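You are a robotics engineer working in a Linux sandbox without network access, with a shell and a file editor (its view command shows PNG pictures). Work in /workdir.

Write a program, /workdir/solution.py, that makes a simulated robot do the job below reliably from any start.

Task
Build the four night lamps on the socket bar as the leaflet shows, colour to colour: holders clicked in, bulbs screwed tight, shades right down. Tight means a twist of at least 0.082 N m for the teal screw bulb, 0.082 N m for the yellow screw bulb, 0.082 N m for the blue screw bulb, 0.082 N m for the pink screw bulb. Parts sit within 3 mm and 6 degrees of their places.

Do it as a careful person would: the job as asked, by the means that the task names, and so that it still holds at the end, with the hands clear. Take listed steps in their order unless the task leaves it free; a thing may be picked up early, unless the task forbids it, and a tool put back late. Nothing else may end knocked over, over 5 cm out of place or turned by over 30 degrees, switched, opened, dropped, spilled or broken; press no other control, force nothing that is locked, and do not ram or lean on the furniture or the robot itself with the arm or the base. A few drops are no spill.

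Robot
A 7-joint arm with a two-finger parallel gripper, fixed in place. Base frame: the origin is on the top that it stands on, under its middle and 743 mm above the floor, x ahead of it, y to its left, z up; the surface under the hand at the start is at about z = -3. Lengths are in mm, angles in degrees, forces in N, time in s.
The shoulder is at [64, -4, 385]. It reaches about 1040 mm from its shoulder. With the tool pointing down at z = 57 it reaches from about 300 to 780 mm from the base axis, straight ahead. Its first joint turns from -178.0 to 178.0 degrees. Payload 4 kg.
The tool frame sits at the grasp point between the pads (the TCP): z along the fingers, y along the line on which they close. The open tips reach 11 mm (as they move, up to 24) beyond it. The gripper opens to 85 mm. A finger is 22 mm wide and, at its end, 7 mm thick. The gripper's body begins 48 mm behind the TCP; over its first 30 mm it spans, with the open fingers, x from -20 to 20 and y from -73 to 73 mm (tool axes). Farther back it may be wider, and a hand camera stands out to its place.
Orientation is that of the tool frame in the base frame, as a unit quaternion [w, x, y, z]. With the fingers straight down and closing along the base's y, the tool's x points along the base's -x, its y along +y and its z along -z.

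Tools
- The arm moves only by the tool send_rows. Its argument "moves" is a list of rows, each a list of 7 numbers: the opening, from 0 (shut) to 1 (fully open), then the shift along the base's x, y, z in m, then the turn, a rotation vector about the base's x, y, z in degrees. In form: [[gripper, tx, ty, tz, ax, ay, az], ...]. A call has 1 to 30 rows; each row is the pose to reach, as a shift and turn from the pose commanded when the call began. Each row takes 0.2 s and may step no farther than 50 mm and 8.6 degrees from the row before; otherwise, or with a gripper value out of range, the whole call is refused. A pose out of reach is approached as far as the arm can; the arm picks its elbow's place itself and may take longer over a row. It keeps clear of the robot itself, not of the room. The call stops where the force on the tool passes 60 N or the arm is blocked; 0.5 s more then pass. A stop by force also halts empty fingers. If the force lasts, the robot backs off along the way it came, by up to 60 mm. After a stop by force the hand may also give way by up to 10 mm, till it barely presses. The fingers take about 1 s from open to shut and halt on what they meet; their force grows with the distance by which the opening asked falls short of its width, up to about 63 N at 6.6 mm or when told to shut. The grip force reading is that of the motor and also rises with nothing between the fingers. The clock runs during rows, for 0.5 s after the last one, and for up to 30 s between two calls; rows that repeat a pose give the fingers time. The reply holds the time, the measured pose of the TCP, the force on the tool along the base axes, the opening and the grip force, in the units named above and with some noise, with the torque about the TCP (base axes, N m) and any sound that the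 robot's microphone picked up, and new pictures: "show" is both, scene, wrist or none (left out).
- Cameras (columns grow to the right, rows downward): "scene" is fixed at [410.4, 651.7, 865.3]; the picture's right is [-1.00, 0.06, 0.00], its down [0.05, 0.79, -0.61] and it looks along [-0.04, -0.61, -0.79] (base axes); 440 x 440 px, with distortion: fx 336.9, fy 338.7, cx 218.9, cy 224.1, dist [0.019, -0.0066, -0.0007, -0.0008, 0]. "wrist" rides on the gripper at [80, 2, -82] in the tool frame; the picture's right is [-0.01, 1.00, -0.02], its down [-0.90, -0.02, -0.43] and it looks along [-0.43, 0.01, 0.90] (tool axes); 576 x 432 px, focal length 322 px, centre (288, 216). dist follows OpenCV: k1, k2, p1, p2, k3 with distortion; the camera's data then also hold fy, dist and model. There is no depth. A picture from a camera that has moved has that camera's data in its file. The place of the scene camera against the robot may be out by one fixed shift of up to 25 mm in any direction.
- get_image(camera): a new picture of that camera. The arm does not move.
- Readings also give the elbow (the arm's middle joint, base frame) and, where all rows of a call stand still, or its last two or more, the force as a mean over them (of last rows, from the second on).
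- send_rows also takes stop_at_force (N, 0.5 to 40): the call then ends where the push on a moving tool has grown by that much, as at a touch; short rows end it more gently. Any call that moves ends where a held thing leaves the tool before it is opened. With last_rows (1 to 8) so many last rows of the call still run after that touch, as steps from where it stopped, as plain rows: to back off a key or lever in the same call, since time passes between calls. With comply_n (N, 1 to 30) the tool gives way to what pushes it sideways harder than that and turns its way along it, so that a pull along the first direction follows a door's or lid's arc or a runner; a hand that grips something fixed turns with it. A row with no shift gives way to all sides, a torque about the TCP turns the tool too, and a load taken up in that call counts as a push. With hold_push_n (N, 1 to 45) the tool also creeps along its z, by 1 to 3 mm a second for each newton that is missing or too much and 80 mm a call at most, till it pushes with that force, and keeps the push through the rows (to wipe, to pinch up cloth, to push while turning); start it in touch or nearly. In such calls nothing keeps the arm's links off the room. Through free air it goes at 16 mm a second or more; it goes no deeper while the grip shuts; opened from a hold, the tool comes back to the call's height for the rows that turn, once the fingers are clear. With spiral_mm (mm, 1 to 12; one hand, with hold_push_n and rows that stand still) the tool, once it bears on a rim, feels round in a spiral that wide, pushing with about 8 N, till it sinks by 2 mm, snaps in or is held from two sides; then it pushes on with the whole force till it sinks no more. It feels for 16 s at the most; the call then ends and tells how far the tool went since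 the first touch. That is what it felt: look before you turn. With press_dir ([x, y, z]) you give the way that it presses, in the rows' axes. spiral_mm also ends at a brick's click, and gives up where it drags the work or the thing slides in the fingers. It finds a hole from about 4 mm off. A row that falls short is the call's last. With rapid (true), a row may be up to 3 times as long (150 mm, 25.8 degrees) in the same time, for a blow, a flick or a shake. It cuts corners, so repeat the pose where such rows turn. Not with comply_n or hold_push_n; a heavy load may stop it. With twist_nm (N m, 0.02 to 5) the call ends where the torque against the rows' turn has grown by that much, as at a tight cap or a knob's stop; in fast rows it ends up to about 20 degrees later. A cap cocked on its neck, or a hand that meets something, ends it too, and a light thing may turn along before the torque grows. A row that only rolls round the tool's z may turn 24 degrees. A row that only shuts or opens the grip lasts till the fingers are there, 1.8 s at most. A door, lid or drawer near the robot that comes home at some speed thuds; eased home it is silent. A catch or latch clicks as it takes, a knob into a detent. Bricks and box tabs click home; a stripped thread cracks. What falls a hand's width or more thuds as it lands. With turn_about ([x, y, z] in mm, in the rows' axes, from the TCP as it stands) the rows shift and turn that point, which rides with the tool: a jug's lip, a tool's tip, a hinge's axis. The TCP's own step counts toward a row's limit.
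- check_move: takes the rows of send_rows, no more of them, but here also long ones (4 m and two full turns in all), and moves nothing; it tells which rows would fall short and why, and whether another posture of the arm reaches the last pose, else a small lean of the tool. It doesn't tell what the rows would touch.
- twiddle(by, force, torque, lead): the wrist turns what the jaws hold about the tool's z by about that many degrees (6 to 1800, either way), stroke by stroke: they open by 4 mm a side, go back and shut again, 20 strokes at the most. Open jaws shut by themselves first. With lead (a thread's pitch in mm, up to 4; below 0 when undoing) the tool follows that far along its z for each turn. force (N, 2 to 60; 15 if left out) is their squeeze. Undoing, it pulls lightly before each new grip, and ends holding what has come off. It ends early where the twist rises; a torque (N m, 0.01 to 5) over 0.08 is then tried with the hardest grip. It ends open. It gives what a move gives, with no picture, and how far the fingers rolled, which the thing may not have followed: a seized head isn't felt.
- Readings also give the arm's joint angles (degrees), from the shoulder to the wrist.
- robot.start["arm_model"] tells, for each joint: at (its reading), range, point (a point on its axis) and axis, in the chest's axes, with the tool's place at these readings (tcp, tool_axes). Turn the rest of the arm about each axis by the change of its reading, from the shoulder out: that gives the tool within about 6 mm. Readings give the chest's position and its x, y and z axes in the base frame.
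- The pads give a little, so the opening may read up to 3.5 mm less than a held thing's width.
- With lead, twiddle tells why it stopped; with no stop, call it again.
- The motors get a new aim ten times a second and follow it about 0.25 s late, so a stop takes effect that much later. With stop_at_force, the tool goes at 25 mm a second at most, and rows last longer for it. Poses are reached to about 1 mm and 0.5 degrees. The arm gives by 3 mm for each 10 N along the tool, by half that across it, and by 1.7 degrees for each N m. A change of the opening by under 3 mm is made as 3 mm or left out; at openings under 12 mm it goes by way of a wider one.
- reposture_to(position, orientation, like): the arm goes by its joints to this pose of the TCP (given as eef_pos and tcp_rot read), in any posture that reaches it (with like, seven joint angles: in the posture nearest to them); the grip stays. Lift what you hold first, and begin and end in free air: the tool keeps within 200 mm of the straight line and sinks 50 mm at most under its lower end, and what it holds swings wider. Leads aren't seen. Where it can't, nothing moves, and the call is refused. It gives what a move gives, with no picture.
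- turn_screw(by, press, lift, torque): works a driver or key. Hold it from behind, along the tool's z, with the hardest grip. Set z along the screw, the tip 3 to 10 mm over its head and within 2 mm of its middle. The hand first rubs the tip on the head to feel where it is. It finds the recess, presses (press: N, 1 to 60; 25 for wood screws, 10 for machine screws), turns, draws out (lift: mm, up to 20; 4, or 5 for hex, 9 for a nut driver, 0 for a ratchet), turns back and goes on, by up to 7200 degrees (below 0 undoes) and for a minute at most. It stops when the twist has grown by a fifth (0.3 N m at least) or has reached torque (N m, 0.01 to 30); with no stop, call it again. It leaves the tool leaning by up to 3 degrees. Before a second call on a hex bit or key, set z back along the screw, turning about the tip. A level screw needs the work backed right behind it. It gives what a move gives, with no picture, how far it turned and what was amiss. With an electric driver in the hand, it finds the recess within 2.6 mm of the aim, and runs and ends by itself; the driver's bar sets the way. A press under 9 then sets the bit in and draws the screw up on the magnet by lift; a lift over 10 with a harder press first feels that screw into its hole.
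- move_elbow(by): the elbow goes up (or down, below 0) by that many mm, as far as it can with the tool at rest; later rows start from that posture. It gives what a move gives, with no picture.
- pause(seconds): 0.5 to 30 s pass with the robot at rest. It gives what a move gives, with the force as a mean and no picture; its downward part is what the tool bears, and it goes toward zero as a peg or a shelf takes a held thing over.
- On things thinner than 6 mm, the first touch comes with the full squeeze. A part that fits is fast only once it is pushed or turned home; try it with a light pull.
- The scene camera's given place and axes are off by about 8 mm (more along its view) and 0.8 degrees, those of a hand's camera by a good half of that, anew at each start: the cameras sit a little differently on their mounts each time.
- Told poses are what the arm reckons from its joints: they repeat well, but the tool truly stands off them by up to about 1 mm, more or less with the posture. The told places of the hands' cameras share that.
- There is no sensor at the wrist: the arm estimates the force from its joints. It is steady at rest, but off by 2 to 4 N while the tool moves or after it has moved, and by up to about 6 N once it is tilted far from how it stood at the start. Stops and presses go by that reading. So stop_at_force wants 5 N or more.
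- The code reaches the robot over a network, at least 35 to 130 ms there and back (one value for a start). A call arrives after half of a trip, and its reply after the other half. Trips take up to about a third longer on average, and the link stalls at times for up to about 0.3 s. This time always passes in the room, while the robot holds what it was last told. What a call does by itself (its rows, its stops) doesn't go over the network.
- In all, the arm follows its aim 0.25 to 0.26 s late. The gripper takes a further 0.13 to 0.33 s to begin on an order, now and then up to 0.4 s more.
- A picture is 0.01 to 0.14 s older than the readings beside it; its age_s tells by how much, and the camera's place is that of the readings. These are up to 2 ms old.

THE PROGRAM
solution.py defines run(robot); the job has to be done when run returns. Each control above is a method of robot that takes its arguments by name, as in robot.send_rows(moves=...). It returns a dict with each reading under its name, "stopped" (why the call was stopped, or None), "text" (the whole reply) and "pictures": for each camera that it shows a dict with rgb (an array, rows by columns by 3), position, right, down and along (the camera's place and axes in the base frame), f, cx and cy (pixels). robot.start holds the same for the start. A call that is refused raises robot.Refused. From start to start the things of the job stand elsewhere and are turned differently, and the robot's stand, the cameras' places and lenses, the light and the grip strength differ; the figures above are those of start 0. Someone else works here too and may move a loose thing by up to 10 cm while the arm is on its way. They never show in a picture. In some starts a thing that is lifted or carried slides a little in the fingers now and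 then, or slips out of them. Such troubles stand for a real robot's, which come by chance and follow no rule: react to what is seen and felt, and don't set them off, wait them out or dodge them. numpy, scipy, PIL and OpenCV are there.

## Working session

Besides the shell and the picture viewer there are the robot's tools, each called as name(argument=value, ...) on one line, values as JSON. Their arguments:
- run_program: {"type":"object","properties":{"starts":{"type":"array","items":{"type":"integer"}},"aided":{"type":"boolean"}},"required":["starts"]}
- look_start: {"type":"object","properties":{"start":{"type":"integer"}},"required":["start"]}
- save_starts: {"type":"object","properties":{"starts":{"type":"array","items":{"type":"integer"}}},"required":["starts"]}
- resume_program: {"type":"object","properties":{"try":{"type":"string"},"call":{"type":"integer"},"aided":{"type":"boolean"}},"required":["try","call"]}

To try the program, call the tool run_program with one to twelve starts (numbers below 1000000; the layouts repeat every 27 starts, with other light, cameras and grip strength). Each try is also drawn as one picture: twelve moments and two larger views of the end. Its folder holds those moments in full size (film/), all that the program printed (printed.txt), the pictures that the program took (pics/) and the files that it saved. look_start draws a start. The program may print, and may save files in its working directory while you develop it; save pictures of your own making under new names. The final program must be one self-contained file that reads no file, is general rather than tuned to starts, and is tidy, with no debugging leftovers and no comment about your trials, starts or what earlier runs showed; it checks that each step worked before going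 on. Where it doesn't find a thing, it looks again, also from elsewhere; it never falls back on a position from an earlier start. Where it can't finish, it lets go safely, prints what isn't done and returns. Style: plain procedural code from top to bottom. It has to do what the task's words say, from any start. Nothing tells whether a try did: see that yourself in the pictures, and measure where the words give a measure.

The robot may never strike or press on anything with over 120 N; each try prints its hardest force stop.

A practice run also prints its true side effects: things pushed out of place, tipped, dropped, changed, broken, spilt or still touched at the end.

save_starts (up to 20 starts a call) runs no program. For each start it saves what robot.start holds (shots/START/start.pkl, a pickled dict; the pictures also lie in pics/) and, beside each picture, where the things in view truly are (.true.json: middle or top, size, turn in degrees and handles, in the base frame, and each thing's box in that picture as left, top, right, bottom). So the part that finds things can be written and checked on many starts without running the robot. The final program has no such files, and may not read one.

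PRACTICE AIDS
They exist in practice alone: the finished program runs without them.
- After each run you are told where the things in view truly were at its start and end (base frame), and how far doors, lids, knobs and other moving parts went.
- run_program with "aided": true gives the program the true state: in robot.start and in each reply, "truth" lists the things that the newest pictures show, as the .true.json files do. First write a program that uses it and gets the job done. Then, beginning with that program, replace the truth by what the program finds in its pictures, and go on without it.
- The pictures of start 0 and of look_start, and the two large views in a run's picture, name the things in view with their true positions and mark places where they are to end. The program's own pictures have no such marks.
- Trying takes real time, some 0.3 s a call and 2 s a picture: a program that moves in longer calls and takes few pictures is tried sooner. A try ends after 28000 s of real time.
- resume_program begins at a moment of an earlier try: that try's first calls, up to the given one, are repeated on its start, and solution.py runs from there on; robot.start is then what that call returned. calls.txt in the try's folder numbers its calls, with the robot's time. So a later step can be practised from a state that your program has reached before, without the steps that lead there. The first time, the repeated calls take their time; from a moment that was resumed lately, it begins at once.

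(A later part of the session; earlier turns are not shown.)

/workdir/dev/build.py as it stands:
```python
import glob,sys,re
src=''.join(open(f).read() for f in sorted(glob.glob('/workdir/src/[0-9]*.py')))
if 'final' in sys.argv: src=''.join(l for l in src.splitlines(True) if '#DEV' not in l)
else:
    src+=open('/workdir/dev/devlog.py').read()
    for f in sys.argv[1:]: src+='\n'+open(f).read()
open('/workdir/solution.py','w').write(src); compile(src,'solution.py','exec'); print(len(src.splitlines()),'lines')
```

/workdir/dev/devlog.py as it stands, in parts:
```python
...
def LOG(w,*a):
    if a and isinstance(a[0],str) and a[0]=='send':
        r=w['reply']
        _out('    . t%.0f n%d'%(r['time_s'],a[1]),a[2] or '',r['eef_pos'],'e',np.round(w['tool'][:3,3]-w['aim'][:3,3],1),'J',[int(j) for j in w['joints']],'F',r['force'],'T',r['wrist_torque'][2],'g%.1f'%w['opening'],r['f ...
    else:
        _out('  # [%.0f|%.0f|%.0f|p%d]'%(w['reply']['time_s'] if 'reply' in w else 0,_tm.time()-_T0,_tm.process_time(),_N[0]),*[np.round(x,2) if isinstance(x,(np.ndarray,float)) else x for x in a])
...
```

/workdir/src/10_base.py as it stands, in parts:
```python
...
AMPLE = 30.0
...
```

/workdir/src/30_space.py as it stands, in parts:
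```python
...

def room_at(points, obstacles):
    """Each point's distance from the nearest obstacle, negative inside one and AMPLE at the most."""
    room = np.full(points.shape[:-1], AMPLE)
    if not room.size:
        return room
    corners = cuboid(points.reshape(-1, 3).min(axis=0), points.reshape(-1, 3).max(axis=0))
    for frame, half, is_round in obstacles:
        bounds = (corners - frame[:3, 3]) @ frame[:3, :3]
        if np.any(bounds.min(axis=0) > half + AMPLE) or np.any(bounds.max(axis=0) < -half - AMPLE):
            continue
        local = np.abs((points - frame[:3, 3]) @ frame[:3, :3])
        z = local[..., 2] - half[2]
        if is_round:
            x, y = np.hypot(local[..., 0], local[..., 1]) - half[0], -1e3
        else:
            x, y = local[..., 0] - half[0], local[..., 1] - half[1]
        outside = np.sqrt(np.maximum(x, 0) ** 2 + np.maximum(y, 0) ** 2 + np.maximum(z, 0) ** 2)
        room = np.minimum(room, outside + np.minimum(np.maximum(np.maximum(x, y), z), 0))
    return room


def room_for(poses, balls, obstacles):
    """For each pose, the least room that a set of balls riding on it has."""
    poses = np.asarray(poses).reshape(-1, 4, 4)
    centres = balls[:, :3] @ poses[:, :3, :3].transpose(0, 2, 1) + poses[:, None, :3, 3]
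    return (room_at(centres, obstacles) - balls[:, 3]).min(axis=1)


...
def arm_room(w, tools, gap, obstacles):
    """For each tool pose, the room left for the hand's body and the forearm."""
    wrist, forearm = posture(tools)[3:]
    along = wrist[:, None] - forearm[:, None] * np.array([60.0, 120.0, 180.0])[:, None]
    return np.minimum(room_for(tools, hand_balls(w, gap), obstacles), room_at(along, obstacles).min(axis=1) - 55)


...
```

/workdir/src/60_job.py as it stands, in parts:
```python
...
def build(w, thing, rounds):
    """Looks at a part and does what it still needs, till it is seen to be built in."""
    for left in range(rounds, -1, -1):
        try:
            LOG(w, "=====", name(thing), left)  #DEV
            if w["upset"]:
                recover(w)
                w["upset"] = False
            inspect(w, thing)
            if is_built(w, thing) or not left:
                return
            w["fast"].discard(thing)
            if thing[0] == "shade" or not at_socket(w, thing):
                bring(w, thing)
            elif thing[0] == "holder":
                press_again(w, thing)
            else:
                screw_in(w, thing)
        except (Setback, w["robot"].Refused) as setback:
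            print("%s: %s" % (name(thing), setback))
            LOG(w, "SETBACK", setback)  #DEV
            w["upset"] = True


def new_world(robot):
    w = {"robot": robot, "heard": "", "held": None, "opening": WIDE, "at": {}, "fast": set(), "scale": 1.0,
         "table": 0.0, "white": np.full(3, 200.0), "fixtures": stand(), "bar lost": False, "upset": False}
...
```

```bash
cd /workdir; python3 - <<'EOF'
import re
p='src/30_space.py'; s=open(p).read()
s=s.replace('''def room_at(points, obstacles):
    """Each point's distance from the nearest obstacle, negative inside one and AMPLE at the most."""
    room = np.full(points.shape[:-1], AMPLE)
''','''def room_at(points, obstacles, radii=0.0):
    """The distance of balls round points from the nearest obstacle, negative inside one and AMPLE at the most."""
    room, far = np.full(points.shape[:-1], AMPLE), AMPLE + np.max(radii)
''')
s=s.replace("half + AMPLE) or np.any(bounds.max(axis=0) < -half - AMPLE)","half + far) or np.any(bounds.max(axis=0) < -half - far)")
s=s.replace("np.maximum(np.maximum(x, y), z), 0))","np.maximum(np.maximum(x, y), z), 0) - radii)")
s=s.replace("return (room_at(centres, obstacles) - balls[:, 3]).min(axis=1)","return room_at(centres, obstacles, balls[:, 3]).min(axis=1)")
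s=s.replace("room_at(along, obstacles).min(axis=1) - 55)","room_at(along, obstacles, 55).min(axis=1))")
open(p,'w').write(s)
EOF
time python3 dev/t10.py 31 32 36 39 42 45
```

```text
== 31
blue holder    [372. 448.  18.] r582 tilt105 rack[  47. -169.   19.] n0 MOVE lean pick 15 put 18 w42 cpu 3.1
teal holder    [489. 379.  47.] r619 tilt  0 rack[ 46. -33.  48.] n1506 c0.0 lean pick 0 put 0 cpu 0.4 0.0
yellow holder  [603. 311.  47.] r678 tilt  1 rack[ 46. 100.  48.] n900 c0.0 lean pick 1 put 0 cpu 0.4 0.0
pink holder    [546. 345.  47.] r646 tilt  0 rack[46. 33. 48.] n530 c0.1 lean pick 11 put 11 cpu 0.3 0.0
teal bulb      [584. 471.  22.] r750 tilt 90 rack[-81.   1.  23.] n0 MOVE None cpu 1.6
     strokes 54 (140, 0) cpu 0.1
blue bulb      [647. 461.  13.] r794 tilt 96 rack[-106.   60.   14.] n0 MOVE None cpu 1.4
     strokes 39 (140, 0) cpu 0.1
yellow bulb    [479. 491.  49.] r686 tilt  1 rack[ -44. -100.   50.] n16490 c0.0 lean pick 1 put 0 cpu 0.4 0.0
     strokes 48 (140, 0) cpu 0.1
pink bulb      [535. 457.  49.] r704 tilt  1 rack[-44. -33.  50.] n8260 c0.3 lean pick 11 put 11 cpu 0.3 0.0
     strokes 24 (140, 22) cpu 0.1
teal shade     [ 270. -251.   42.] r369 tilt  0 rack[699. 104.  43.] n90 c0.3 lean pick 0 put 0 cpu 0.0 0.0
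yellow shade   [192. -91.  42.] r212 tilt  0 rack[602. -45.  43.] n11 c1.1 lean pick 24 put 24 cpu 0.0 0.0
blue shade     [  82. -268.   35.] r280 tilt  4 rack[810. -48.  36.] n51 c0.3 lean pick 4 put 0 cpu 0.0 0.0
pink shade     [ 297. -142.   42.] r329 tilt  0 rack[592.  71.  43.] n32 c0.3 lean pick 11 put 11 cpu 0.0 0.0
== 32
yellow holder  [675. 202.  17.] r704 tilt105 rack[ 20. 192.  18.] n0 MOVE lean pick 4 put 15 w54 cpu 3.2
teal holder    [472. 300.  45.] r559 tilt  0 rack[ 42. -32.  45.] n1508 c0.0 lean pick 0 put 0 cpu 0.5 0.0
blue holder    [419. 332.  44.] r535 tilt  1 rack[ 42. -94.  45.] n1004 c0.1 lean pick 12 put 11 cpu 0.4 0.0
pink holder    [526. 267.  45.] r590 tilt  0 rack[42. 31. 45.] n654 c0.1 lean pick 11 put 11 cpu 0.3 0.0
teal bulb      [610. 394.  13.] r726 tilt 89 rack[-110.   37.   13.] n149 c4.2 lean pick 35 put 54 cpu 0.1 0.0
     strokes 50 (140, 0) cpu 0.1
blue bulb      [667. 272.  12.] r720 tilt 89 rack[-36. 149.  12.] n42 c6.1 lean pick 26 put 64 cpu 0.1 0.0
     strokes 38 (140, 14) cpu 0.1
pink bulb      [552. 436.  13.] r703 tilt 91 rack[-116.  -35.   13.] n0 MOVE lean pick 4 put 0 w26 cpu 1.7
     strokes 24 (140, 22) cpu 0.1
yellow bulb    [463. 405.  46.] r615 tilt  0 rack[-43. -94.  47.] n20491 c0.0 lean pick 0 put 0 cpu 0.4 0.0
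     strokes 44 (140, 0) cpu 0.1
teal shade     [ 212. -398.   35.] r451 tilt 10 rack[773. 110.  36.] n96 c0.3 lean pick 10 put 0 cpu 0.0 0.1
yellow shade   [ 161. -159.   40.] r226 tilt  0 rack[595. -58.  41.] n10 c0.6 lean pick 18 put 18 cpu 0.0 0.0
blue shade     [  38. -362.   30.] r364 tilt  0 rack[833. -57.  31.] n49 c0.5 lean pick 11 put 11 cpu 0.0 0.0
pink shade     [ 326. -184.   37.] r374 tilt 14 rack[530.  96.  37.] n20 c0.9 lean pick 25 put 11 cpu 0.0 0.0
== 36
blue holder    [201. 501.  17.] r540 tilt 72 rack[  24. -189.   20.] n84 c3.1 lean pick 26 put 46 cpu 0.1 0.0
teal holder    [356. 462.  40.] r583 tilt  0 rack[ 41. -31.  43.] n1537 c0.0 lean pick 0 put 0 cpu 0.4 0.0
yellow holder  [475. 444.  40.] r651 tilt  0 rack[41. 90. 43.] n1036 c0.0 lean pick 0 put 0 cpu 0.3 0.0
pink holder    [416. 453.  40.] r615 tilt  1 rack[41. 30. 43.] n883 c0.0 lean pick 1 put 0 cpu 0.3 0.0
teal bulb      [426. 604.   9.] r739 tilt 92 rack[-110.   19.   13.] n0 MOVE lean pick 14 put 15 w25 cpu 1.7
     strokes 53 (140, 0) cpu 0.1
blue bulb      [466. 563.  18.] r731 tilt 88 rack[-75.  63.  22.] n0 MOVE None cpu 1.1
     strokes 43 (140, 0) cpu 0.1
pink bulb      [373. 644.  10.] r744 tilt 90 rack[-142.  -40.   13.] n0 MOVE lean pick 4 put 0 w55 cpu 1.5
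     strokes 38 (140, 0) cpu 0.1
yellow bulb    [308. 551.  42.] r631 tilt  1 rack[-41. -91.  45.] n21185 c0.0 lean pick 1 put 0 cpu 0.3 0.0
     strokes 49 (140, 0) cpu 0.1
teal shade     [ 347. -240.   38.] r422 tilt  0 rack[737.  59.  41.] n100 c0.2 lean pick 0 put 0 cpu 0.0 0.0
yellow shade   [245. -80.  38.] r258 tilt  0 rack[593. -64.  41.] n32 c0.6 lean pick 18 put 18 cpu 0.0 0.0
blue shade     [ 154. -278.   27.] r318 tilt  0 rack[ 802. -126.   30.] n69 c0.3 lean pick 0 put 0 cpu 0.0 0.0
pink shade     [397. -77.  37.] r404 tilt  0 rack[568.  86.  40.] n63 c0.0 lean pick 0 put 0 cpu 0.0 0.0
== 39
yellow holder  [459. 292.  14.] r544 tilt105 rack[ 96. 110.  17.] n0 MOVE lean pick 12 put 20 w49 cpu 2.7
teal holder    [335. 376.  38.] r504 tilt  0 rack[ 39. -29.  41.] n1458 c0.0 lean pick 0 put 0 cpu 0.5 0.0
blue holder    [279. 388.  38.] r478 tilt  1 rack[ 39. -86.  41.] n780 c0.1 lean pick 10 put 11 cpu 0.3 0.0
pink holder    [391. 365.  38.] r535 tilt  1 rack[39. 29. 41.] n662 c0.1 lean pick 11 put 11 cpu 0.3 0.0
teal bulb      [407. 403.  17.] r573 tilt 86 rack[-2. 36. 20.] n0 MOVE None cpu 1.1
     strokes 46 (140, 0) cpu 0.1
blue bulb      [500. 477.  10.] r691 tilt 96 rack[-93. 113.  12.] n0 MOVE lean pick 7 put 0 w24 cpu 2.0
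     strokes 29 (140, 14) cpu 0.1
pink bulb      [384. 499.   9.] r630 tilt 90 rack[-92.  -6.  12.] n0 MOVE lean pick 11 put 10 w24 cpu 1.5
     strokes 23 (140, 22) cpu 0.1
yellow bulb    [295. 464.  40.] r550 tilt  1 rack[-39. -86.  43.] n19957 c0.0 lean pick 1 put 0 cpu 0.4 0.0
     strokes 40 (140, 0) cpu 0.1
teal shade     [ 309. -161.   35.] r348 tilt  0 rack[571.  54.  37.] n86 c0.2 lean pick 0 put 0 cpu 0.0 0.0
yellow shade   [ 196. -158.   35.] r252 tilt  0 rack[590. -56.  38.] n22 c0.6 lean pick 18 put 18 cpu 0.0 0.0
blue shade     [   8. -304.   27.] r304 tilt  0 rack[ 771. -212.   29.] n33 c0.4 lean pick 11 put 11 cpu 0.0 0.0
pink shade     [ 293. -313.   35.] r429 tilt  0 rack[722.  70.  38.] n23 c0.4 lean pick 11 put 11 cpu 0.0 0.0
== 42
yellow holder  [673. -98.  13.] r680 tilt 71 rack[ 54. 162.  21.] n64 c4.5 lean pick 38 put 54 cpu 0.1 0.0
teal holder    [578.  70.  37.] r582 tilt  0 rack[ 42. -31.  45.] n1566 c0.0 lean pick 0 put 0 cpu 0.4 0.0
blue holder    [544. 122.  37.] r558 tilt  1 rack[ 42. -93.  45.] n1156 c0.0 lean pick 1 put 0 cpu 0.4 0.0
pink holder    [611.  19.  37.] r612 tilt  1 rack[42. 30. 45.] n910 c0.1 lean pick 10 put 11 cpu 0.3 0.0
teal bulb      [779.  81.   6.] r783 tilt 89 rack[-132.   70.   14.] n0 MOVE lean pick 16 put 15 w26 cpu 1.8
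     strokes 52 (140, 0) cpu 0.1
blue bulb      [790.   7.   6.] r790 tilt 89 rack[-101.  138.   14.] n197 c2.9 lean pick 43 put 46 cpu 0.1 0.0
     strokes 40 (140, 0) cpu 0.1
pink bulb      [675. 138.  15.] r689 tilt 89 rack[-76. -34.  23.] n0 MOVE lean pick 3 put 0 w56 cpu 1.4
     strokes 38 (140, 14) cpu 0.1
yellow bulb    [613. 167.  39.] r636 tilt  1 rack[-41. -93.  47.] n21972 c0.0 lean pick 1 put 0 cpu 0.4 0.0
     strokes 46 (140, 0) cpu 0.1
teal shade     [ -11. -313.   32.] r313 tilt  1 rack[744. -33.  40.] n112 c0.1 lean pick 1 put 0 cpu 0.0 0.0
yellow shade   [  93. -247.   32.] r264 tilt  0 rack[621. -32.  40.] n48 c0.2 lean pick 11 put 11 cpu 0.0 0.0
blue shade     [  87. -439.   32.] r448 tilt  0 rack[731. 126.  40.] n66 c0.2 lean pick 0 put 0 cpu 0.0 0.0
pink shade     [ 244. -291.   22.] r380 tilt  0 rack[519.  88.  30.] n50 c0.4 lean pick 0 put 0 cpu 0.0 0.0
== 45
yellow holder  [552. 396.  13.] r680 tilt105 rack[ 63. 151.  17.] n0 MOVE lean pick 17 put 18 w50 cpu 2.0
teal holder    [382. 463.  38.] r600 tilt  0 rack[ 41. -29.  42.] n1484 c0.0 lean pick 0 put 0 cpu 0.4 0.0
blue holder    [325. 477.  38.] r577 tilt  1 rack[ 41. -88.  42.] n1182 c0.0 lean pick 1 put 0 cpu 0.4 0.0
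pink holder    [439. 448.  38.] r628 tilt  1 rack[41. 30. 42.] n777 c0.1 lean pick 11 put 11 cpu 0.3 0.0
teal bulb      [484. 574.   7.] r751 tilt 90 rack[-92.  42.  12.] n0 MOVE None cpu 1.2
     strokes 54 (140, 0) cpu 0.1
blue bulb      [548. 596.   7.] r809 tilt 87 rack[-129.   99.   11.] n0 MOVE lean pick 12 put 10 w25 cpu 1.2
     strokes 40 (140, 0) cpu 0.1
pink bulb      [411. 593.   8.] r722 tilt 89 rack[-93. -33.  12.] n42 c6.8 lean pick 25 put 64 cpu 0.1 0.0
     strokes 37 (140, 14) cpu 0.1
yellow bulb    [344. 555.  40.] r653 tilt  0 rack[-39. -89.  44.] n19514 c0.0 lean pick 0 put 0 cpu 0.3 0.0
     strokes 49 (140, 0) cpu 0.2
teal shade     [ 488. -207.   26.] r530 tilt  0 rack[665. 236.  30.] n113 c0.2 lean pick 0 put 0 cpu 0.0 0.1
yellow shade   [241. -98.  36.] r260 tilt  0 rack[619. -30.  40.] n31 c0.6 lean pick 18 put 18 cpu 0.0 0.0
blue shade     [ 234. -265.   32.] r353 tilt 16 rack[782.   4.  37.] n96 c0.2 lean pick 16 put 0 cpu 0.0 0.0
pink shade     [ 350. -224.   35.] r415 tilt  0 rack[714. 106.  39.] n60 c0.3 lean pick 11 put 11 cpu 0.0 0.0
real	1m10.546s
user	1m10.832s
sys	0m1.150s
```

```bash
cd /workdir; python3 - <<'EOF'
p='src/60_job.py'; s=open(p).read()
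s=s.replace('''            w["upset"] = True

''','''            w["upset"] = True
        except Exception:  #DEV
            import traceback; LOG(w, "CRASH", traceback.format_exc()); w["upset"] = True; return  #DEV

''')
open(p,'w').write(s)
EOF
python3 dev/build.py
```

```text
1521 lines
```

run_program(starts=[32,42,36], aided=true)

```text
start 32: the program ran to its end; ended at 965 s after 656 calls; force stops 0; side effects: none; picture: runs/012_start32/film.png
truly, at the start (base frame, mm): socket bar middle [345.0, 72.0, 15.0], turned -121.0 degrees; teal mini shade middle [212.0, -398.0, 36.0], turned 119.0 degrees; yellow mini shade middle [161.0, -159.0, 40.0], turned -125.0 degrees; blue mini shade middle [38.0, -362.0, 31.0], turned -94.0 degrees; pink mini shade middle [326.0, -183.0, 37.0], turned -26.0 degrees; teal plug-in holder middle [472.0, 299.0, 36.0], turned -121.0 degrees; teal screw bulb middle [613.0, 402.0, 12.0], turned 66.0 degrees; yellow plug-in holder middle [668.0, 207.0, 20.0], turned 34.0 degrees; yellow screw bulb middle [463.0, 404.0, 36.0], turned -74.0 degrees; blue plug-in holder middle [419.0, 332.0, 36.0], turned -121.0 degrees; blue screw bulb middle [677.0, 273.0, 12.0], turned 7.0 degrees; pink plug-in holder middle [526.0, 267.0, 36.0], turned -121.0 degrees; pink screw bulb middle [551.0, 426.0, 12.0], turned -94.0 degrees; bulb board middle [521.0, 319.0, 13.0], turned -121.0 degrees; night lamp leaflet middle [564.0, -70.0, 130.0], turned -121.0 degrees
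truly, at the end (base frame, mm): socket bar middle [346.0, 73.0, 15.0], turned -121.0 degrees; teal mini shade middle [420.0, 199.0, 79.0], turned 150.0 degrees; yellow mini shade middle [369.0, 113.0, 79.0], turned -120.0 degrees; blue mini shade middle [322.0, 33.0, 79.0], turned -32.0 degrees; pink mini shade middle [272.0, -53.0, 79.0], turned 60.0 degrees; teal screw bulb middle [420.0, 198.0, 79.0], turned 122.0 degrees; yellow plug-in holder middle [370.0, 114.0, 41.0], turned 59.0 degrees; yellow screw bulb middle [369.0, 113.0, 79.0], turned -9.0 degrees; blue plug-in holder middle [321.0, 32.0, 41.0], turned -121.0 degrees; blue screw bulb middle [322.0, 33.0, 79.0], turned 92.0 degrees; pink screw bulb middle [272.0, -53.0, 79.0], turned 48.0 degrees; night lamp leaflet middle [564.0, -70.0, 130.0], turned -121.0 degrees; bulb board middle [521.0, 319.0, 13.0], turned -121.0 degrees
truly, parts that move: brown mailer left inner wall turns from 90 (shut) to 0 (open) degrees: 0 at the start, 0 to 0 on the way, 0 at the end; brown mailer left wall top turns from 90 (shut) to 0 (open) degrees: 0 at the start, 0 to 0 on the way, 0 at the end
All four lamps are built.

start 42: the program ran to its end; ended at 1357 s after 820 calls; force stops 0; side effects: none; picture: runs/012_start42/film.png
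truly, at the start (base frame, mm): socket bar middle [376.0, -89.0, 9.0], turned -147.0 degrees; teal mini shade middle [-11.0, -313.0, 33.0], turned -152.0 degrees; yellow mini shade middle [93.0, -246.0, 33.0], turned -147.0 degrees; blue mini shade middle [87.0, -438.0, 33.0], turned -6.0 degrees; pink mini shade middle [244.0, -290.0, 24.0], turned -78.0 degrees; teal plug-in holder middle [577.0, 70.0, 29.0], turned -147.0 degrees; teal screw bulb middle [769.0, 84.0, 6.0], turned 160.0 degrees; yellow plug-in holder middle [678.0, -93.0, 11.0], turned 42.0 degrees; yellow screw bulb middle [613.0, 167.0, 29.0], turned 158.0 degrees; blue plug-in holder middle [543.0, 121.0, 29.0], turned -147.0 degrees; blue screw bulb middle [799.0, 8.0, 6.0], turned 4.0 degrees; pink plug-in holder middle [610.0, 19.0, 29.0], turned -147.0 degrees; pink screw bulb middle [671.0, 147.0, 15.0], turned 175.0 degrees; night lamp leaflet middle [503.0, -314.0, 129.0], turned -147.0 degrees
truly, at the end (base frame, mm): socket bar middle [376.0, -89.0, 9.0], turned -147.0 degrees; teal mini shade middle [496.0, -11.0, 71.0], turned -147.0 degrees; yellow mini shade middle [416.0, -63.0, 71.0], turned -147.0 degrees; blue mini shade middle [337.0, -115.0, 71.0], turned 33.0 degrees; pink mini shade middle [256.0, -165.0, 71.0], turned -57.0 degrees; teal screw bulb middle [496.0, -12.0, 71.0], turned 160.0 degrees; yellow plug-in holder middle [416.0, -63.0, 34.0], turned 33.0 degrees; yellow screw bulb middle [416.0, -63.0, 71.0], turned -166.0 degrees; blue plug-in holder middle [336.0, -114.0, 34.0], turned -147.0 degrees; blue screw bulb middle [336.0, -114.0, 71.0], turned 39.0 degrees; pink screw bulb middle [256.0, -166.0, 71.0], turned 71.0 degrees; night lamp leaflet middle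 [503.0, -314.0, 129.0], turned -147.0 degrees; bulb board middle [628.0, 67.0, 6.0], turned -147.0 degrees; shade board middle [85.0, -325.0, -3.0], turned -143.0 degrees
pink holder: it does not go in
All four lamps are built.

start 36: the program ran to its end; ended at 925 s after 654 calls; force stops 0; side effects: none; picture: runs/012_start36/film.png
truly, at the start (base frame, mm): socket bar middle [345.0, 204.0, 12.0], turned -92.0 degrees; yellow mini shade middle [245.0, -80.0, 37.0], turned -102.0 degrees; blue mini shade middle [154.0, -279.0, 28.0], turned 113.0 degrees; pink mini shade middle [397.0, -77.0, 37.0], turned -14.0 degrees; teal plug-in holder middle [356.0, 461.0, 32.0], turned -98.0 degrees; teal screw bulb middle [417.0, 603.0, 9.0], turned -175.0 degrees; yellow plug-in holder middle [476.0, 444.0, 32.0], turned 82.0 degrees; yellow screw bulb middle [308.0, 551.0, 33.0], turned 9.0 degrees; blue plug-in holder middle [201.0, 493.0, 14.0], turned -97.0 degrees; blue screw bulb middle [475.0, 559.0, 18.0], turned -85.0 degrees; pink plug-in holder middle [416.0, 453.0, 32.0], turned -98.0 degrees; pink screw bulb middle [364.0, 641.0, 9.0], turned -163.0 degrees; night lamp leaflet middle [596.0, 173.0, 138.0], turned -100.0 degrees; bulb board middle [392.0, 497.0, 10.0], turned -98.0 degrees
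truly, at the end (base frame, mm): socket bar middle [345.0, 203.0, 12.0], turned -92.0 degrees; teal mini shade middle [351.0, 343.0, 74.0], turned 88.0 degrees; yellow mini shade middle [347.0, 251.0, 74.0], turned -92.0 degrees; blue mini shade middle [154.0, -279.0, 28.0], turned 113.0 degrees; pink mini shade middle [339.0, 64.0, 74.0], turned -2.0 degrees; teal screw bulb middle [351.0, 343.0, 74.0], turned 33.0 degrees; yellow plug-in holder middle [347.0, 250.0, 37.0], turned 88.0 degrees; yellow screw bulb middle [347.0, 250.0, 74.0], turned 112.0 degrees; blue plug-in holder middle [343.0, 157.0, 37.0], turned -92.0 degrees; blue screw bulb middle [475.0, 559.0, 18.0], turned -112.0 degrees; pink screw bulb middle [340.0, 64.0, 74.0], turned -146.0 degrees; night lamp leaflet middle [596.0, 173.0, 138.0], turned -100.0 degrees; shade board middle [300.0, -141.0, 2.0], turned -98.0 degrees
blue bulb: there is no way to grip it
blue bulb: there is no way to grip it
blue bulb: there is no way to grip it
blue bulb: there is no way to grip it
blue bulb: there is no way to grip it
blue bulb: there is no way to grip it
blue bulb: there is no way to grip it
blue bulb: there is no way to grip it
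blue bulb: there is no way to grip it
blue bulb: there is no way to grip it
yellow shade: it has moved
Not done: blue bulb, blue shade
```

View /workdir/runs/012_start32/film.png

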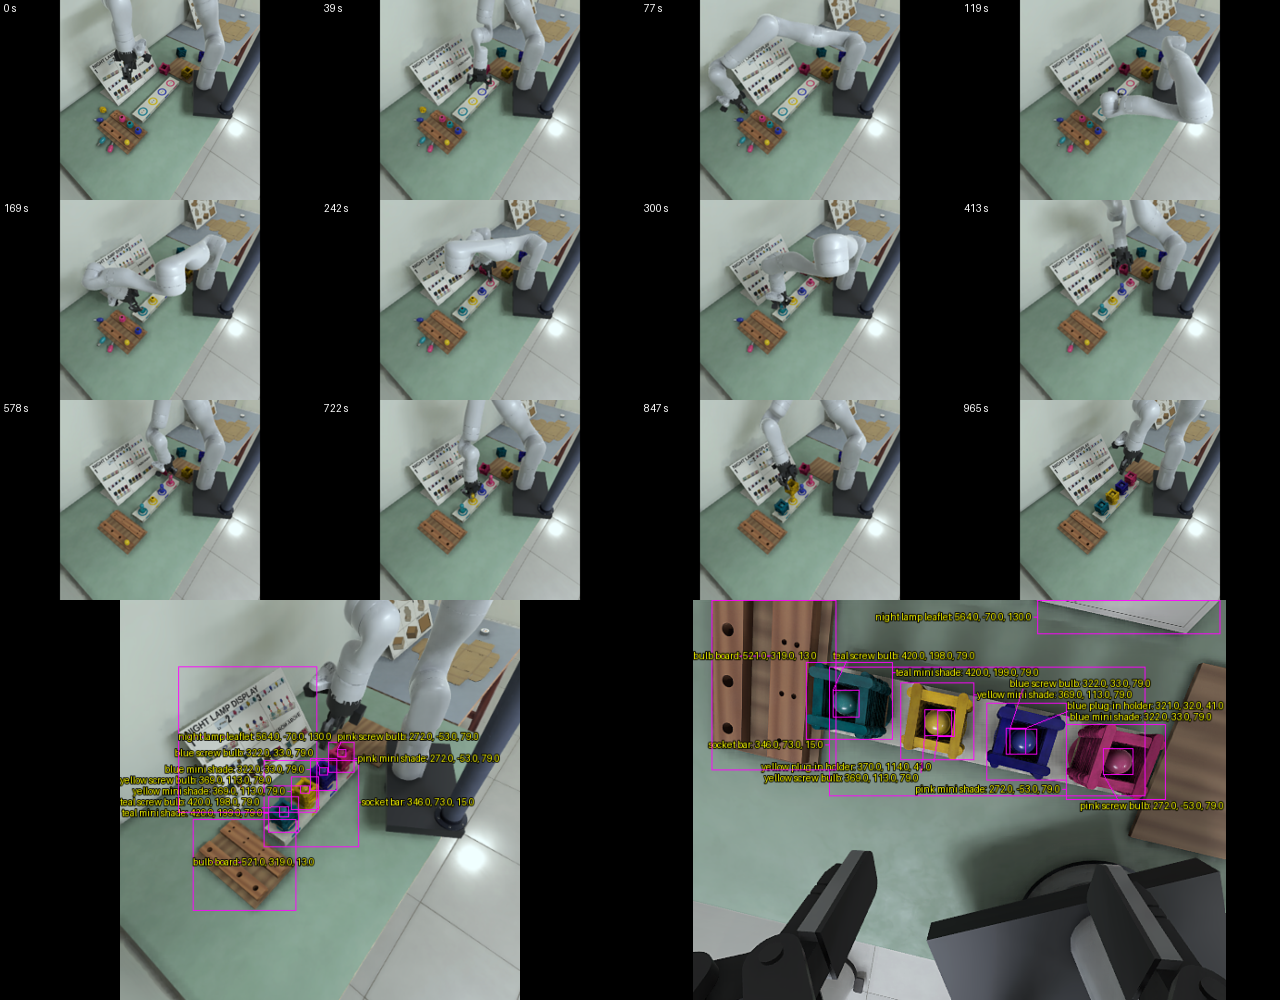

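```bash
cd /workdir; grep -v "^    \. \|candidates" runs/012_start32/log.txt | cut -c1-220 | head -150
```

```text
  # [26|25|2|p11] rack [(0.76, [521.0, 318.0, 4.0]), (0.83, [520.0, 319.0, 4.0]), (0.54, [168.0, -241.0, 4.0]), (0.47, [168.0, -241.0, 4.0])]
  # [26|25|2|p11] leaflet 301 [520.1   49.47   3.95] -132.0 284.0
  # [46|45|6|p16] calibrated 0.91 1.01 [-4.93 -2.96  4.74]
      ERR ('bar', 5) at [346.  72.  31.] err [0.5 0.3 0.3] tilt 0.0/0 yawerr 0.5
  # [46|46|6|p16] rack [(0.76, [521.0, 319.0, -1.0]), (0.83, [521.0, 319.0, -1.0]), (0.54, [168.0, -241.0, -1.0]), (0.47, [168.0, -241.0, -1.0])]
  # [46|46|7|p16] leaflet 314 [522.91  52.63  -0.91] -128.0 288.0
  # [46|49|9|p16] ===== yellow holder 5
      ERR ('holder', 1) at [675. 202.  18.] err [-0.3 -0.4  0. ] tilt 105.0/105 yawerr -0.6
  # [67|72|14|p20] plan 6.25 of 229 pick [ 18. 662.  30.   1.   4.  38.] put [ 57. 484.  31.  14.   6. -53.] 53.55 71.55
  # [72|74|14|p21] last look 0.79 [-0.25  0.47  0.01]
      ERR ('holder', 1) at [675. 202.  18.] err [-0.3 -0.4  0. ] tilt 105.0/105 yawerr -0.6
  # [91|93|14|p21] ===== yellow holder 4
      ERR ('holder', 1) at [242. 409.  17.] err [ 0.1  0.8 -0.9] tilt 103.9/105 yawerr 3.8
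  # [103|107|15|p25] plan 3.71 of 24 pick [ 32. 229.  26.  51. -28.  62.] put [ 52. 442.  74. -34.  31.  47.] 29.1 47.1
  # [107|110|15|p26] last look 0.75 [-0.17  0.27  0.06]
      ERR ('holder', 1) at [242. 409.  17.] err [ 0.1  0.8 -0.9] tilt 103.9/105 yawerr 3.8
  # [119|125|15|p27] in hand 0.21 0.69 [ 0.82 -0.01  0.44] [ 0.   -0.73  0.  ]
      ERR ('holder', 1) at [370. 114.  93.] err [-0.3  0.1 -0.1] tilt 0.3/0 yawerr -4.3
      ERR ('holder', 1) at [370. 114.  92.] err [-0.3  0.2 -1. ] tilt 0.4/0 yawerr -4.3
  # [119|125|15|p27] bar 0.74 [-0.08  0.17 -0.1 ] 0.04
      ERR ('bar', 5) at [345.  73.  31.] err [0.5 0.5 0.2] tilt 0.0/0 yawerr 0.5
  # [122|130|15|p27] lowered 6.51 [-1.7 -1.3  6.9]
  # [125|134|15|p27] pressed -0.52 [-2.1  0.7 15. ] snap
  # [129|139|15|p27] ===== yellow holder 3
  # [134|143|15|p29] bar 0.87 [-0.07  0.1   0.1 ] 0.0
      ERR ('bar', 5) at [345.  73.  31.] err [0.4 0.6 0.3] tilt 0.0/0 yawerr 0.5
  # [134|143|15|p29] seated ('holder', 1) 0.7 [-0.29 -0.09 -0.09]
      ERR ('holder', 1) at [370. 115.  49.] err [ 0.1 -0.3 -0.3] tilt 0.2/0 yawerr -1.6
  # [134|143|15|p29] ===== teal holder 5
      ERR ('holder', 0) at [472. 299.  44.] err [ 0.2  0.5 -0.3] tilt 0.0/0 yawerr -0.3
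  # [141|153|17|p32] plan 0.0 of 1482 pick [ 36. 510.  68.   0.  -0.  -7.] put [ 29. 410.  73.   0.  -0.   1.] 29.1 47.1
  # [146|155|17|p33] last look 0.76 [ 0.17  0.09 -0.05]
      ERR ('holder', 0) at [472. 299.  44.] err [ 0.2  0.5 -0.3] tilt 0.0/0 yawerr -0.3
  # [155|168|17|p34] in hand 0.52 0.55 [-0.28  0.08  0.29] [ 0.   -0.14  0.  ]
      ERR ('holder', 0) at [398. 177.  92.] err [-0.3  0.5 -0.4] tilt 0.1/0 yawerr 0.2
      ERR ('holder', 0) at [398. 177.  92.] err [-0.5  0.2 -0.7] tilt 0.2/0 yawerr 0.2
  # [155|168|17|p34] bar 0.89 [0.12 0.11 0.04] -0.04
      ERR ('bar', 5) at [346.  73.  31.] err [0.5 0.7 0.3] tilt 0.0/0 yawerr 0.5
  # [160|174|17|p34] lowered 5.52 [-2.4 -2.1  5.3]
  # [162|178|17|p34] pressed -0.28 [-4.5 -1.7 20.9] snap
  # [167|184|17|p34] ===== teal holder 4
  # [172|189|17|p36] bar 0.75 [ 0.09 -0.32 -0.08] 0.05
      ERR ('bar', 5) at [346.  72.  31.] err [0.6 0.4 0.2] tilt 0.0/0 yawerr 0.5
  # [172|189|17|p36] seated ('holder', 0) 0.66 [-0.61 -0.23 -0.09]
      ERR ('holder', 0) at [420. 198.  49.] err [-0.5  0.5 -0.3] tilt 0.3/0 yawerr -0.3
  # [172|189|17|p36] ===== blue holder 5
      ERR ('holder', 2) at [419. 332.  44.] err [-0.1  0.1 -0.3] tilt 0.0/0 yawerr -0.4
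  # [180|200|19|p39] plan 0.08 of 1002 pick [ 41. 549.  70.   2.  11. -13.] put [ 11. 321.  75.  -3.  10.  19.] 29.1 47.1
  # [185|204|19|p40] last look 0.76 [-0.38 -0.33 -0.08]
      ERR ('holder', 2) at [419. 332.  44.] err [-0.1  0.1 -0.3] tilt 0.0/0 yawerr -0.4
  # [198|219|19|p41] in hand 0.61 0.63 [ 0.32  0.16 -0.18] [ 0.   -0.11 -0.  ]
      ERR ('holder', 2) at [291.  31.  93.] err [-0.3 -0.1 -0. ] tilt 0.1/0 yawerr -0.4
      ERR ('holder', 2) at [291.  31.  93.] err [ 0.  -0.1  0.1] tilt 0.2/0 yawerr -0.4
  # [198|219|19|p41] bar 0.88 [0.1  0.26 0.13] -0.02
      ERR ('bar', 5) at [346.  73.  32.] err [0.7 0.7 0.3] tilt 0.0/0 yawerr 0.5
  # [202|225|19|p41] lowered 5.17 [-3.  -0.3  6.7]
  # [204|229|19|p41] pressed -0.23 [-1.5 -0.5 23. ] snap
  # [209|236|19|p41] ===== blue holder 4
  # [214|242|19|p43] bar 0.92 [-0.22 -0.29 -0.09] 0.01
      ERR ('bar', 5) at [345.  72.  31.] err [0.5 0.4 0.2] tilt 0.0/0 yawerr 0.5
  # [214|242|19|p43] seated ('holder', 2) 0.69 [-0.77 -0.11 -0.13]
      ERR ('holder', 2) at [321.  31.  49.] err [ 0.2  0.3 -0.3] tilt 0.1/0 yawerr -0.6
  # [214|242|19|p43] ===== pink holder 5
      ERR ('holder', 3) at [526. 267.  44.] err [-0.2  0.1 -0.3] tilt 0.0/0 yawerr -0.4
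  # [224|252|20|p46] plan 0.08 of 643 pick [ 28. 595.  70.   4.  10. -19.] put [ -9. 276.  75.  -3.  10.  18.] 29.1 47.1
  # [228|256|20|p47] last look 0.77 [-0.25 -0.34  0.01]
      ERR ('holder', 3) at [526. 267.  44.] err [-0.2  0.1 -0.3] tilt 0.0/0 yawerr -0.4
  # [240|270|20|p48] in hand 0.68 0.75 [ 0.33  0.27 -0.59] [ 0.  -0.1  0. ]
      ERR ('holder', 3) at [272. -82.  93.] err [-0.   0.7 -1. ] tilt 0.0/0 yawerr -0.5
      ERR ('holder', 3) at [272. -83.  93.] err [ 0.4  0.5 -0.5] tilt 0.1/0 yawerr -0.5
  # [240|270|20|p48] bar 0.84 [ 0.12 -0.23 -0.15] -0.04
      ERR ('bar', 5) at [346.  72.  31.] err [0.6 0.1 0.1] tilt 0.0/0 yawerr 0.5
  # [244|278|20|p48] lowered 5.21 [-3.2 -1.1  5.4]
  # [247|281|20|p48] pressed -0.29 [-2.8 -1.9 18.7] snap
  # [251|287|20|p48] ===== pink holder 4
  # [256|292|21|p50] bar 0.83 [-0.05  0.44  0.23] 0.01
      ERR ('bar', 5) at [346.  73.  31.] err [0.6 0.6 0.3] tilt 0.0/0 yawerr 0.5
  # [256|292|21|p50] seated ('holder', 3) 0.78 [ 0.53 -0.07 -0.18]
      ERR ('holder', 3) at [271. -53.  49.] err [ 0.3 -0.2 -0.3] tilt 0.1/0 yawerr 0.6
  # [256|292|21|p50] ===== teal bulb 5
  # [256|293|21|p50] would fall short: row 13, 14, 15, 16, 17, 18, 19, 20, 21 (row 13: joint 6, 7 at its end (1 is at the shoulder); short by 38.0 mm and 3.0 degrees; another posture of the arm reaches the last pose)
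      ERR ('bulb', 0) at [610. 394.  12.] err [ 0.8  0.6 -0.5] tilt 89.0/90 
  # [267|304|22|p53] plan 4.35 of 149 pick [ 27. 515.  29.  20. -29.  40.] put [ 41. 655.  98. -17.  51.  19.] 26.27 44.27
  # [270|306|22|p54] last look 0.81 [-0.27  0.17 -0.01]
      ERR ('bulb', 0) at [610. 394.  12.] err [ 0.8  0.6 -0.5] tilt 89.0/90 
  # [281|319|22|p55] in hand 0.21 0.3 [-2.26  0.13  7.28] [-0.   -0.06 -0.  ]
      ERR ('bulb', 0) at [418. 198. 131.] err [-1.  -0.4 -0.7] tilt 0.3/1 
      ERR ('bulb', 0) at [414. 191. 129.] err [-4.6 -6.7 -3.1] tilt 0.3/1 
  # [281|319|22|p55] bar 0.85 [-0.3  -0.13 -0.2 ] 0.02
      ERR ('bar', 5) at [345.  72.  31.] err [0.3 0.5 0.1] tilt 0.0/0 yawerr 0.5
  # [284|324|22|p55] lowered 5.52 [-1.  -0.6  1.7]
  # [287|327|22|p55] ===== teal bulb 4
  # [292|332|22|p57] bar 0.87 [0.2  0.27 0.19] 0.05
      ERR ('bar', 5) at [345.  73.  31.] err [ 0.5 -0.3  0.3] tilt 0.0/0 yawerr -0.5
  # [292|332|22|p57] seated ('bulb', 0) 0.59 [-0.25  0.19  4.84]
      ERR ('bulb', 0) at [419. 198.  94.] err [ 0.5  0.2 -0.3] tilt 0.3/0 
  # [292|333|22|p57] would fall short: row 15 (row 15: joint 7 at its end (1 is at the shoulder); short by 0.0 mm and 5.0 degrees; another posture of the arm reaches the last pose)
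  # [306|348|22|p57] stroke 110 twist -0.099
  # [317|362|22|p57] stroke 220 twist -0.000
  # [327|375|22|p57] stroke 330 twist -0.039
  # [339|390|22|p57] stroke 440 twist -0.019
  # [349|404|22|p57] stroke 550 twist 0.090
  # [360|418|22|p57] stroke 660 twist 0.390
  # [371|433|22|p57] stroke 770 twist 0.639
  # [374|436|22|p57] ===== teal bulb 3
  # [378|441|23|p59] bar 0.87 [-0.16 -0.28 -0.48] -0.02
      ERR ('bar', 5) at [345.  72.  31.] err [ 0.3 -0.6 -0.2] tilt 0.0/0 yawerr -0.5
  # [378|441|23|p59] seated ('bulb', 0) 0.63 [ 0.17 -0.53 -0.36]
      ERR ('bulb', 0) at [419. 198.  88.] err [-0.5 -0.  -1. ] tilt 0.0/0 
  # [378|441|23|p59] ===== blue bulb 5
      ERR ('bulb', 2) at [667. 272.  12.] err [ 0.1 -0.1 -0.3] tilt 88.6/90 
  # [387|450|23|p62] plan 5.4 of 53 pick [ 25. 525.  31.  -1. -26. -21.] put [ 14. 556.  94.  -7.  64.   6.] 26.27 44.27
  # [389|452|23|p63] last look 0.8 [ 0.17 -0.03 -0.  ]
      ERR ('bulb', 2) at [667. 272.  12.] err [ 0.1 -0.1 -0.3] tilt 88.6/90 
  # [400|464|23|p64] in hand 0.21 0.28 [-2.66  0.1   7.44] [ 0.    0.07 -0.  ]
      ERR ('bulb', 2) at [321.  32. 130.] err [-0.7  0.2  0.5] tilt 0.2/2 
      ERR ('bulb', 2) at [314.  29. 129.] err [-8.1 -2.5 -0.4] tilt 0.3/2 
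  # [400|464|23|p64] bar 0.57 [0.06 0.14 0.37] 0.01
      ERR ('bar', 5) at [345.  73.  31.] err [ 0.3 -0.4  0.2] tilt 0.0/0 yawerr -0.5
  # [404|469|23|p64] lowered 5.8 [ 2.6 -4.5  3.8]
  # [408|474|23|p64] ===== blue bulb 4
  # [413|479|24|p66] bar 0.89 [0.17 0.26 0.06] 0.0
      ERR ('bar', 5) at [346.  73.  31.] err [ 0.5 -0.1  0.3] tilt 0.0/0 yawerr -0.5
  # [413|479|24|p66] seated ('bulb', 2) 0.68 [0.48 0.59 4.96]
      ERR ('bulb', 2) at [321.  30.  94.] err [ 0.1 -0.7 -0.2] tilt 0.4/1 
  # [428|499|24|p66] stroke 140 twist 0.108
  # [441|517|24|p66] stroke 280 twist -0.021
  # [454|535|24|p66] stroke 420 twist -0.006
  # [466|554|24|p66] stroke 560 twist 0.022
  # [479|571|24|p66] stroke 700 twist 0.422
  # [492|589|24|p66] stroke 840 twist 0.304
  # [495|591|24|p66] ===== blue bulb 3
  # [500|596|24|p68] bar 0.87 [-0.22 -0.38 -0.19] -0.05
      ERR ('bar', 5) at [345.  72.  31.] err [ 0.3 -0.5  0.1] tilt 0.0/0 yawerr -0.5
  # [500|596|24|p68] seated ('bulb', 2) 0.73 [-1.64 -0.4   0.22]
      ERR ('bulb', 2) at [321.  32.  89.] err [ 0.2  0.3 -1.2] tilt 0.0/1 
  # [500|596|24|p68] ===== pink bulb 5
      ERR ('bulb', 3) at [552. 436.  12.] err [0.  0.6 0.2] tilt 90.0/90 
  # [509|607|26|p71] plan 5.45 of 561 pick [ 40. 674.  29.   3.   3.  46.] put [ 66. 449.  30.  -0.  -0.  69.] 26.27 44.27
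  # [514|610|26|p72] last look 0.77 [-0.31 -0.21  0.  ]
      ERR ('bulb', 3) at [552. 436.  12.] err [0.  0.6 0.2] tilt 90.0/90 
  # [531|628|26|p72] ===== pink bulb 4
      ERR ('bulb', 3) at [245. 408.  12.] err [-0.4  0.2 -0.6] tilt 87.2/90 
  # [540|638|27|p75] would fall short: row 13 (row 13: joint 4 at its end (1 is at the shoulder); short by 56.0 mm and 242.0 degrees; another posture of the arm reaches the last pose)
  # [540|640|27|p75] would fall short: row 15, 19, 20, 21, 22 (row 15: joint 4 at its end (1 is at the shoulder); short by 51.0 mm and 263.0 degrees; another posture of the arm reaches the last pose)
  # [540|641|27|p75] would fall short: row 13, 14, 15, 16, 17, 18, 19, 20, 21, 22, 23, 24 (row 13: joint 4 at its end (1 is at the shoulder); short by 56.0 mm and 238.0 degrees; another posture of the arm reaches the las
  # [540|642|27|p75] plan 5.09 of 149 pick [  88.  588.   26.  -35.   35. -134.] put [ -8. 419. 101.  -5.  38.   7.] 26.27 44.27
  # [548|649|27|p76] last look 0.81 [ 0.36 -0.81  0.01]
      ERR ('bulb', 3) at [245. 408.  12.] err [-0.4  0.2 -0.6] tilt 87.2/90 
  # [562|665|27|p77] in hand 0.12 0.36 [-0.43  0.15  3.53] [-0.   -0.03 -0.  ]
```

```bash
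cd /workdir; grep -v "^    \. \|candidates\|ERR ('bar\|\] bar " runs/012_start32/log.txt | cut -c1-200 | sed -n '127,260p'; grep -o "crack\|thud\|snap" runs/012_*/log.txt | sort | uniq -c
```

```text
      ERR ('bulb', 3) at [273. -52.  94.] err [-0.6  0.5 -0.9] tilt 0.5/2 
  # [589|697|28|p79] stroke 140 twist -0.011
  # [601|714|28|p79] stroke 280 twist -0.139
  # [613|730|28|p79] stroke 420 twist 0.040
  # [626|747|28|p79] stroke 560 twist -0.133
  # [638|763|28|p79] stroke 700 twist 0.345
  # [652|782|28|p79] stroke 840 twist 0.169
  # [654|784|28|p79] ===== pink bulb 2
  # [659|788|28|p81] seated ('bulb', 3) 0.77 [0.38 0.08 0.23]
      ERR ('bulb', 3) at [271. -53.  89.] err [-0.6 -0.1  0. ] tilt 0.0/0 
  # [659|788|28|p81] ===== yellow bulb 5
      ERR ('bulb', 1) at [463. 404.  46.] err [-0.2  0.5  0.5] tilt 0.0/0 
  # [668|800|29|p84] plan 0.0 of 20256 pick [ 45. 571.  60.   0.  -0. -16.] put [ 20. 331. 103.   0.  -0.   9.] 26.27 44.27
  # [673|803|29|p85] last look 0.74 [ 0.11 -0.23 -0.01]
      ERR ('bulb', 1) at [463. 404.  46.] err [-0.2  0.5  0.5] tilt 0.0/0 
  # [685|818|29|p86] in hand 0.03 0.14 [2.49 0.02 2.91] [-0.   -0.02  0.  ]
      ERR ('bulb', 1) at [369. 116. 131.] err [0.3 0.8 0.2] tilt 0.1/0 
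      ERR ('bulb', 1) at [371. 117. 128.] err [ 2.5  2.  -2.7] tilt 0.1/0 
  # [688|823|29|p86] lowered 5.85 [ 1.1 -1.9  4.9]
  # [691|827|29|p86] ===== yellow bulb 4
  # [696|831|29|p88] seated ('bulb', 1) 0.59 [0.09 0.08 5.13]
      ERR ('bulb', 1) at [370. 114.  94.] err [ 0.1 -0.7 -1.1] tilt 0.2/0 
  # [711|851|30|p88] stroke 140 twist 0.031
  # [724|868|30|p88] stroke 280 twist 0.050
  # [737|884|30|p88] stroke 420 twist -0.129
  # [749|902|30|p88] stroke 560 twist -0.068
  # [762|921|30|p88] stroke 700 twist 0.349
  # [775|938|30|p88] stroke 840 twist 0.241
  # [777|941|30|p88] ===== yellow bulb 3
  # [782|946|30|p90] seated ('bulb', 1) 0.59 [1.36 0.11 0.5 ]
      ERR ('bulb', 1) at [370. 113.  89.] err [-0.4  0.  -0.9] tilt 0.0/1 
  # [782|946|30|p90] ===== teal shade 5
      ERR ('shade', 0) at [ 212. -398.   35.] err [ 0.4 -0.1 -0.7] tilt 9.9/10 yawerr -1.0
  # [792|956|31|p93] plan 0.26 of 96 pick [-75. 463.  61.   7.   7.  13.] put [ 29. 410. 105.   0.  -0. -59.] 56.58 74.58
  # [794|958|31|p94] last look 0.65 [0.01 0.21 0.1 ]
      ERR ('shade', 0) at [ 212. -398.   35.] err [ 0.4 -0.1 -0.7] tilt 9.9/10 yawerr -1.0
  # [811|978|31|p95] in hand 0.39 0.6 [ 0.41  0.2  -0.99] [ 0.   -0.16  0.  ]
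      ERR ('shade', 0) at [420. 197. 165.] err [ 0.2  0.4 -0.3] tilt 0.1/0 yawerr 0.2
      ERR ('shade', 0) at [420. 197. 166.] err [0.5 0.1 0.7] tilt 0.2/0 yawerr 0.2
  # [816|985|31|p95] lowered 0.59 [1.9 0.  3. ]
  # [819|988|31|p95] ===== teal shade 4
  # [824|993|31|p97] seated ('shade', 0) 0.75 [-0.78 -0.34 -0.04]
      ERR ('shade', 0) at [420. 199.  79.] err [ 0.7 -0.5  0.2] tilt 0.4/0 yawerr -0.5
  # [824|993|31|p97] ===== yellow shade 5
      ERR ('shade', 1) at [ 161. -159.   40.] err [-0.2  0.3 -0.2] tilt 0.5/0 yawerr -0.3
  # [834|1003|32|p100] plan 0.58 of 10 pick [-49. 282.  74.  -5.  18.  14.] put [  9. 400. 113.  12.  14. -40.] 56.58 74.58
  # [836|1004|32|p101] last look 0.58 [ 0.01 -0.37  0.  ]
      ERR ('shade', 1) at [ 161. -159.   40.] err [-0.2  0.3 -0.2] tilt 0.5/0 yawerr -0.3
  # [847|1018|32|p102] in hand 0.45 0.56 [-0.04  0.24  1.47] [0.   0.35 0.  ]
      ERR ('shade', 1) at [370. 114. 165.] err [ 0.2 -0.4  0.4] tilt 0.4/1 yawerr 0.5
      ERR ('shade', 1) at [370. 114. 164.] err [-0.4 -0.3 -1. ] tilt 0.2/1 yawerr 0.5
  # [853|1026|32|p102] lowered 2.16 [-2.7 -4.3  0.2]
  # [856|1030|32|p102] ===== yellow shade 4
  # [860|1034|32|p104] seated ('shade', 1) 0.68 [2.96 0.39 0.57]
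      ERR ('shade', 1) at [369. 112.  80.] err [ 0.2 -0.4  0.7] tilt 1.6/2 yawerr -0.5
  # [860|1035|32|p104] plan 0.06 of 110 pick [ 19. 323. 106.   1.  -1.  41.] put [ 20. 331. 105.   0.  -0.  39.] 56.58 74.58
  # [863|1037|32|p105] last look 0.59 [-0.23  0.3  -0.06]
      ERR ('shade', 1) at [369. 112.  80.] err [ 0.2 -0.4  0.7] tilt 1.6/2 yawerr -0.5
  # [872|1050|32|p106] in hand 0.43 0.61 [0.31 0.28 0.31] [ 0.   -0.07 -0.  ]
      ERR ('shade', 1) at [370. 116. 165.] err [-0.8 -0.1  0.1] tilt 0.3/1 yawerr -0.5
      ERR ('shade', 1) at [371. 116. 165.] err [-0.4  0.  -0.2] tilt 0.3/1 yawerr -0.5
  # [878|1060|32|p106] lowered 4.11 [-0.9 -0.4  1.6]
  # [880|1063|32|p106] ===== yellow shade 3
  # [885|1068|32|p108] seated ('shade', 1) 0.67 [ 1.7   0.02 -0.3 ]
      ERR ('shade', 1) at [370. 113.  79.] err [ 0.5  0.  -0.1] tilt 1.2/1 yawerr -0.3
  # [885|1068|32|p108] ===== blue shade 5
      ERR ('shade', 2) at [  38. -362.   30.] err [ 0.2 -0.3 -0.6] tilt 0.4/0 yawerr -0.5
  # [896|1080|33|p111] plan 0.45 of 49 pick [-94. 422.  61.   0.  11.  -1.] put [  0. 313. 110.   6.   9. -31.] 56.58 74.58
  # [900|1083|33|p112] last look 0.63 [0.41 0.34 0.1 ]
      ERR ('shade', 2) at [  38. -362.   30.] err [ 0.2 -0.3 -0.6] tilt 0.4/0 yawerr -0.5
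  # [913|1098|33|p113] in hand 0.48 0.62 [ 0.13  0.14 -1.56] [-0.  -0.4 -0. ]
      ERR ('shade', 2) at [321.  30. 165.] err [ 1.   0.  -0.6] tilt 0.1/0 yawerr -0.6
      ERR ('shade', 2) at [321.  30. 167.] err [ 1.3 -0.3  0.9] tilt 0.3/0 yawerr -0.6
  # [919|1106|33|p113] lowered 4.38 [-1.9 -0.5  2.2]
  # [922|1110|33|p113] ===== blue shade 4
  # [926|1114|34|p115] seated ('shade', 2) 0.76 [-2.1  -0.07  0.36]
      ERR ('shade', 2) at [322.  33.  79.] err [-0.1 -0.2  0.4] tilt 1.5/1 yawerr -0.4
  # [926|1114|34|p115] ===== pink shade 5
      ERR ('shade', 3) at [ 326. -184.   36.] err [ 0.1 -0.6 -0.8] tilt 14.4/14 yawerr 0.2
  # [936|1125|34|p118] would fall short: row 11 (row 11: joint 4 at its end (1 is at the shoulder); short by 3.0 mm and 148.0 degrees; another posture of the arm reaches the last pose)
  # [936|1125|34|p118] plan 1.08 of 20 pick [-30. 329.  67.  -3.   1. -86.] put [-18. 277. 110.   2.  11. -13.] 56.58 74.58
  # [938|1127|34|p119] last look 0.61 [-0.3  -0.08  0.02]
      ERR ('shade', 3) at [ 326. -184.   36.] err [ 0.1 -0.6 -0.8] tilt 14.4/14 yawerr 0.2
  # [949|1140|34|p120] in hand 0.5 0.61 [-0.    0.17  0.59] [-0.   -0.16 -0.  ]
      ERR ('shade', 3) at [271. -53. 164.] err [ 0.4 -0.  -0.7] tilt 0.3/0 yawerr -0.3
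      ERR ('shade', 3) at [271. -53. 164.] err [ 0.2 -0.1 -1.3] tilt 0.5/0 yawerr -0.3
  # [955|1147|34|p120] lowered -0.83 [1.5 1.8 0.5]
  # [958|1150|34|p120] ===== pink shade 4
  # [962|1154|35|p122] seated ('shade', 3) 0.72 [-0.08  0.62 -0.09]
      ERR ('shade', 3) at [272. -53.  79.] err [ 0.2 -0.2  0.1] tilt 0.4/0 yawerr 0.2
  # [965|1157|35|p123] FINAL
      8 runs/012_start32/log.txt:snap
      8 runs/012_start36/log.txt:snap
      8 runs/012_start42/log.txt:snap
```

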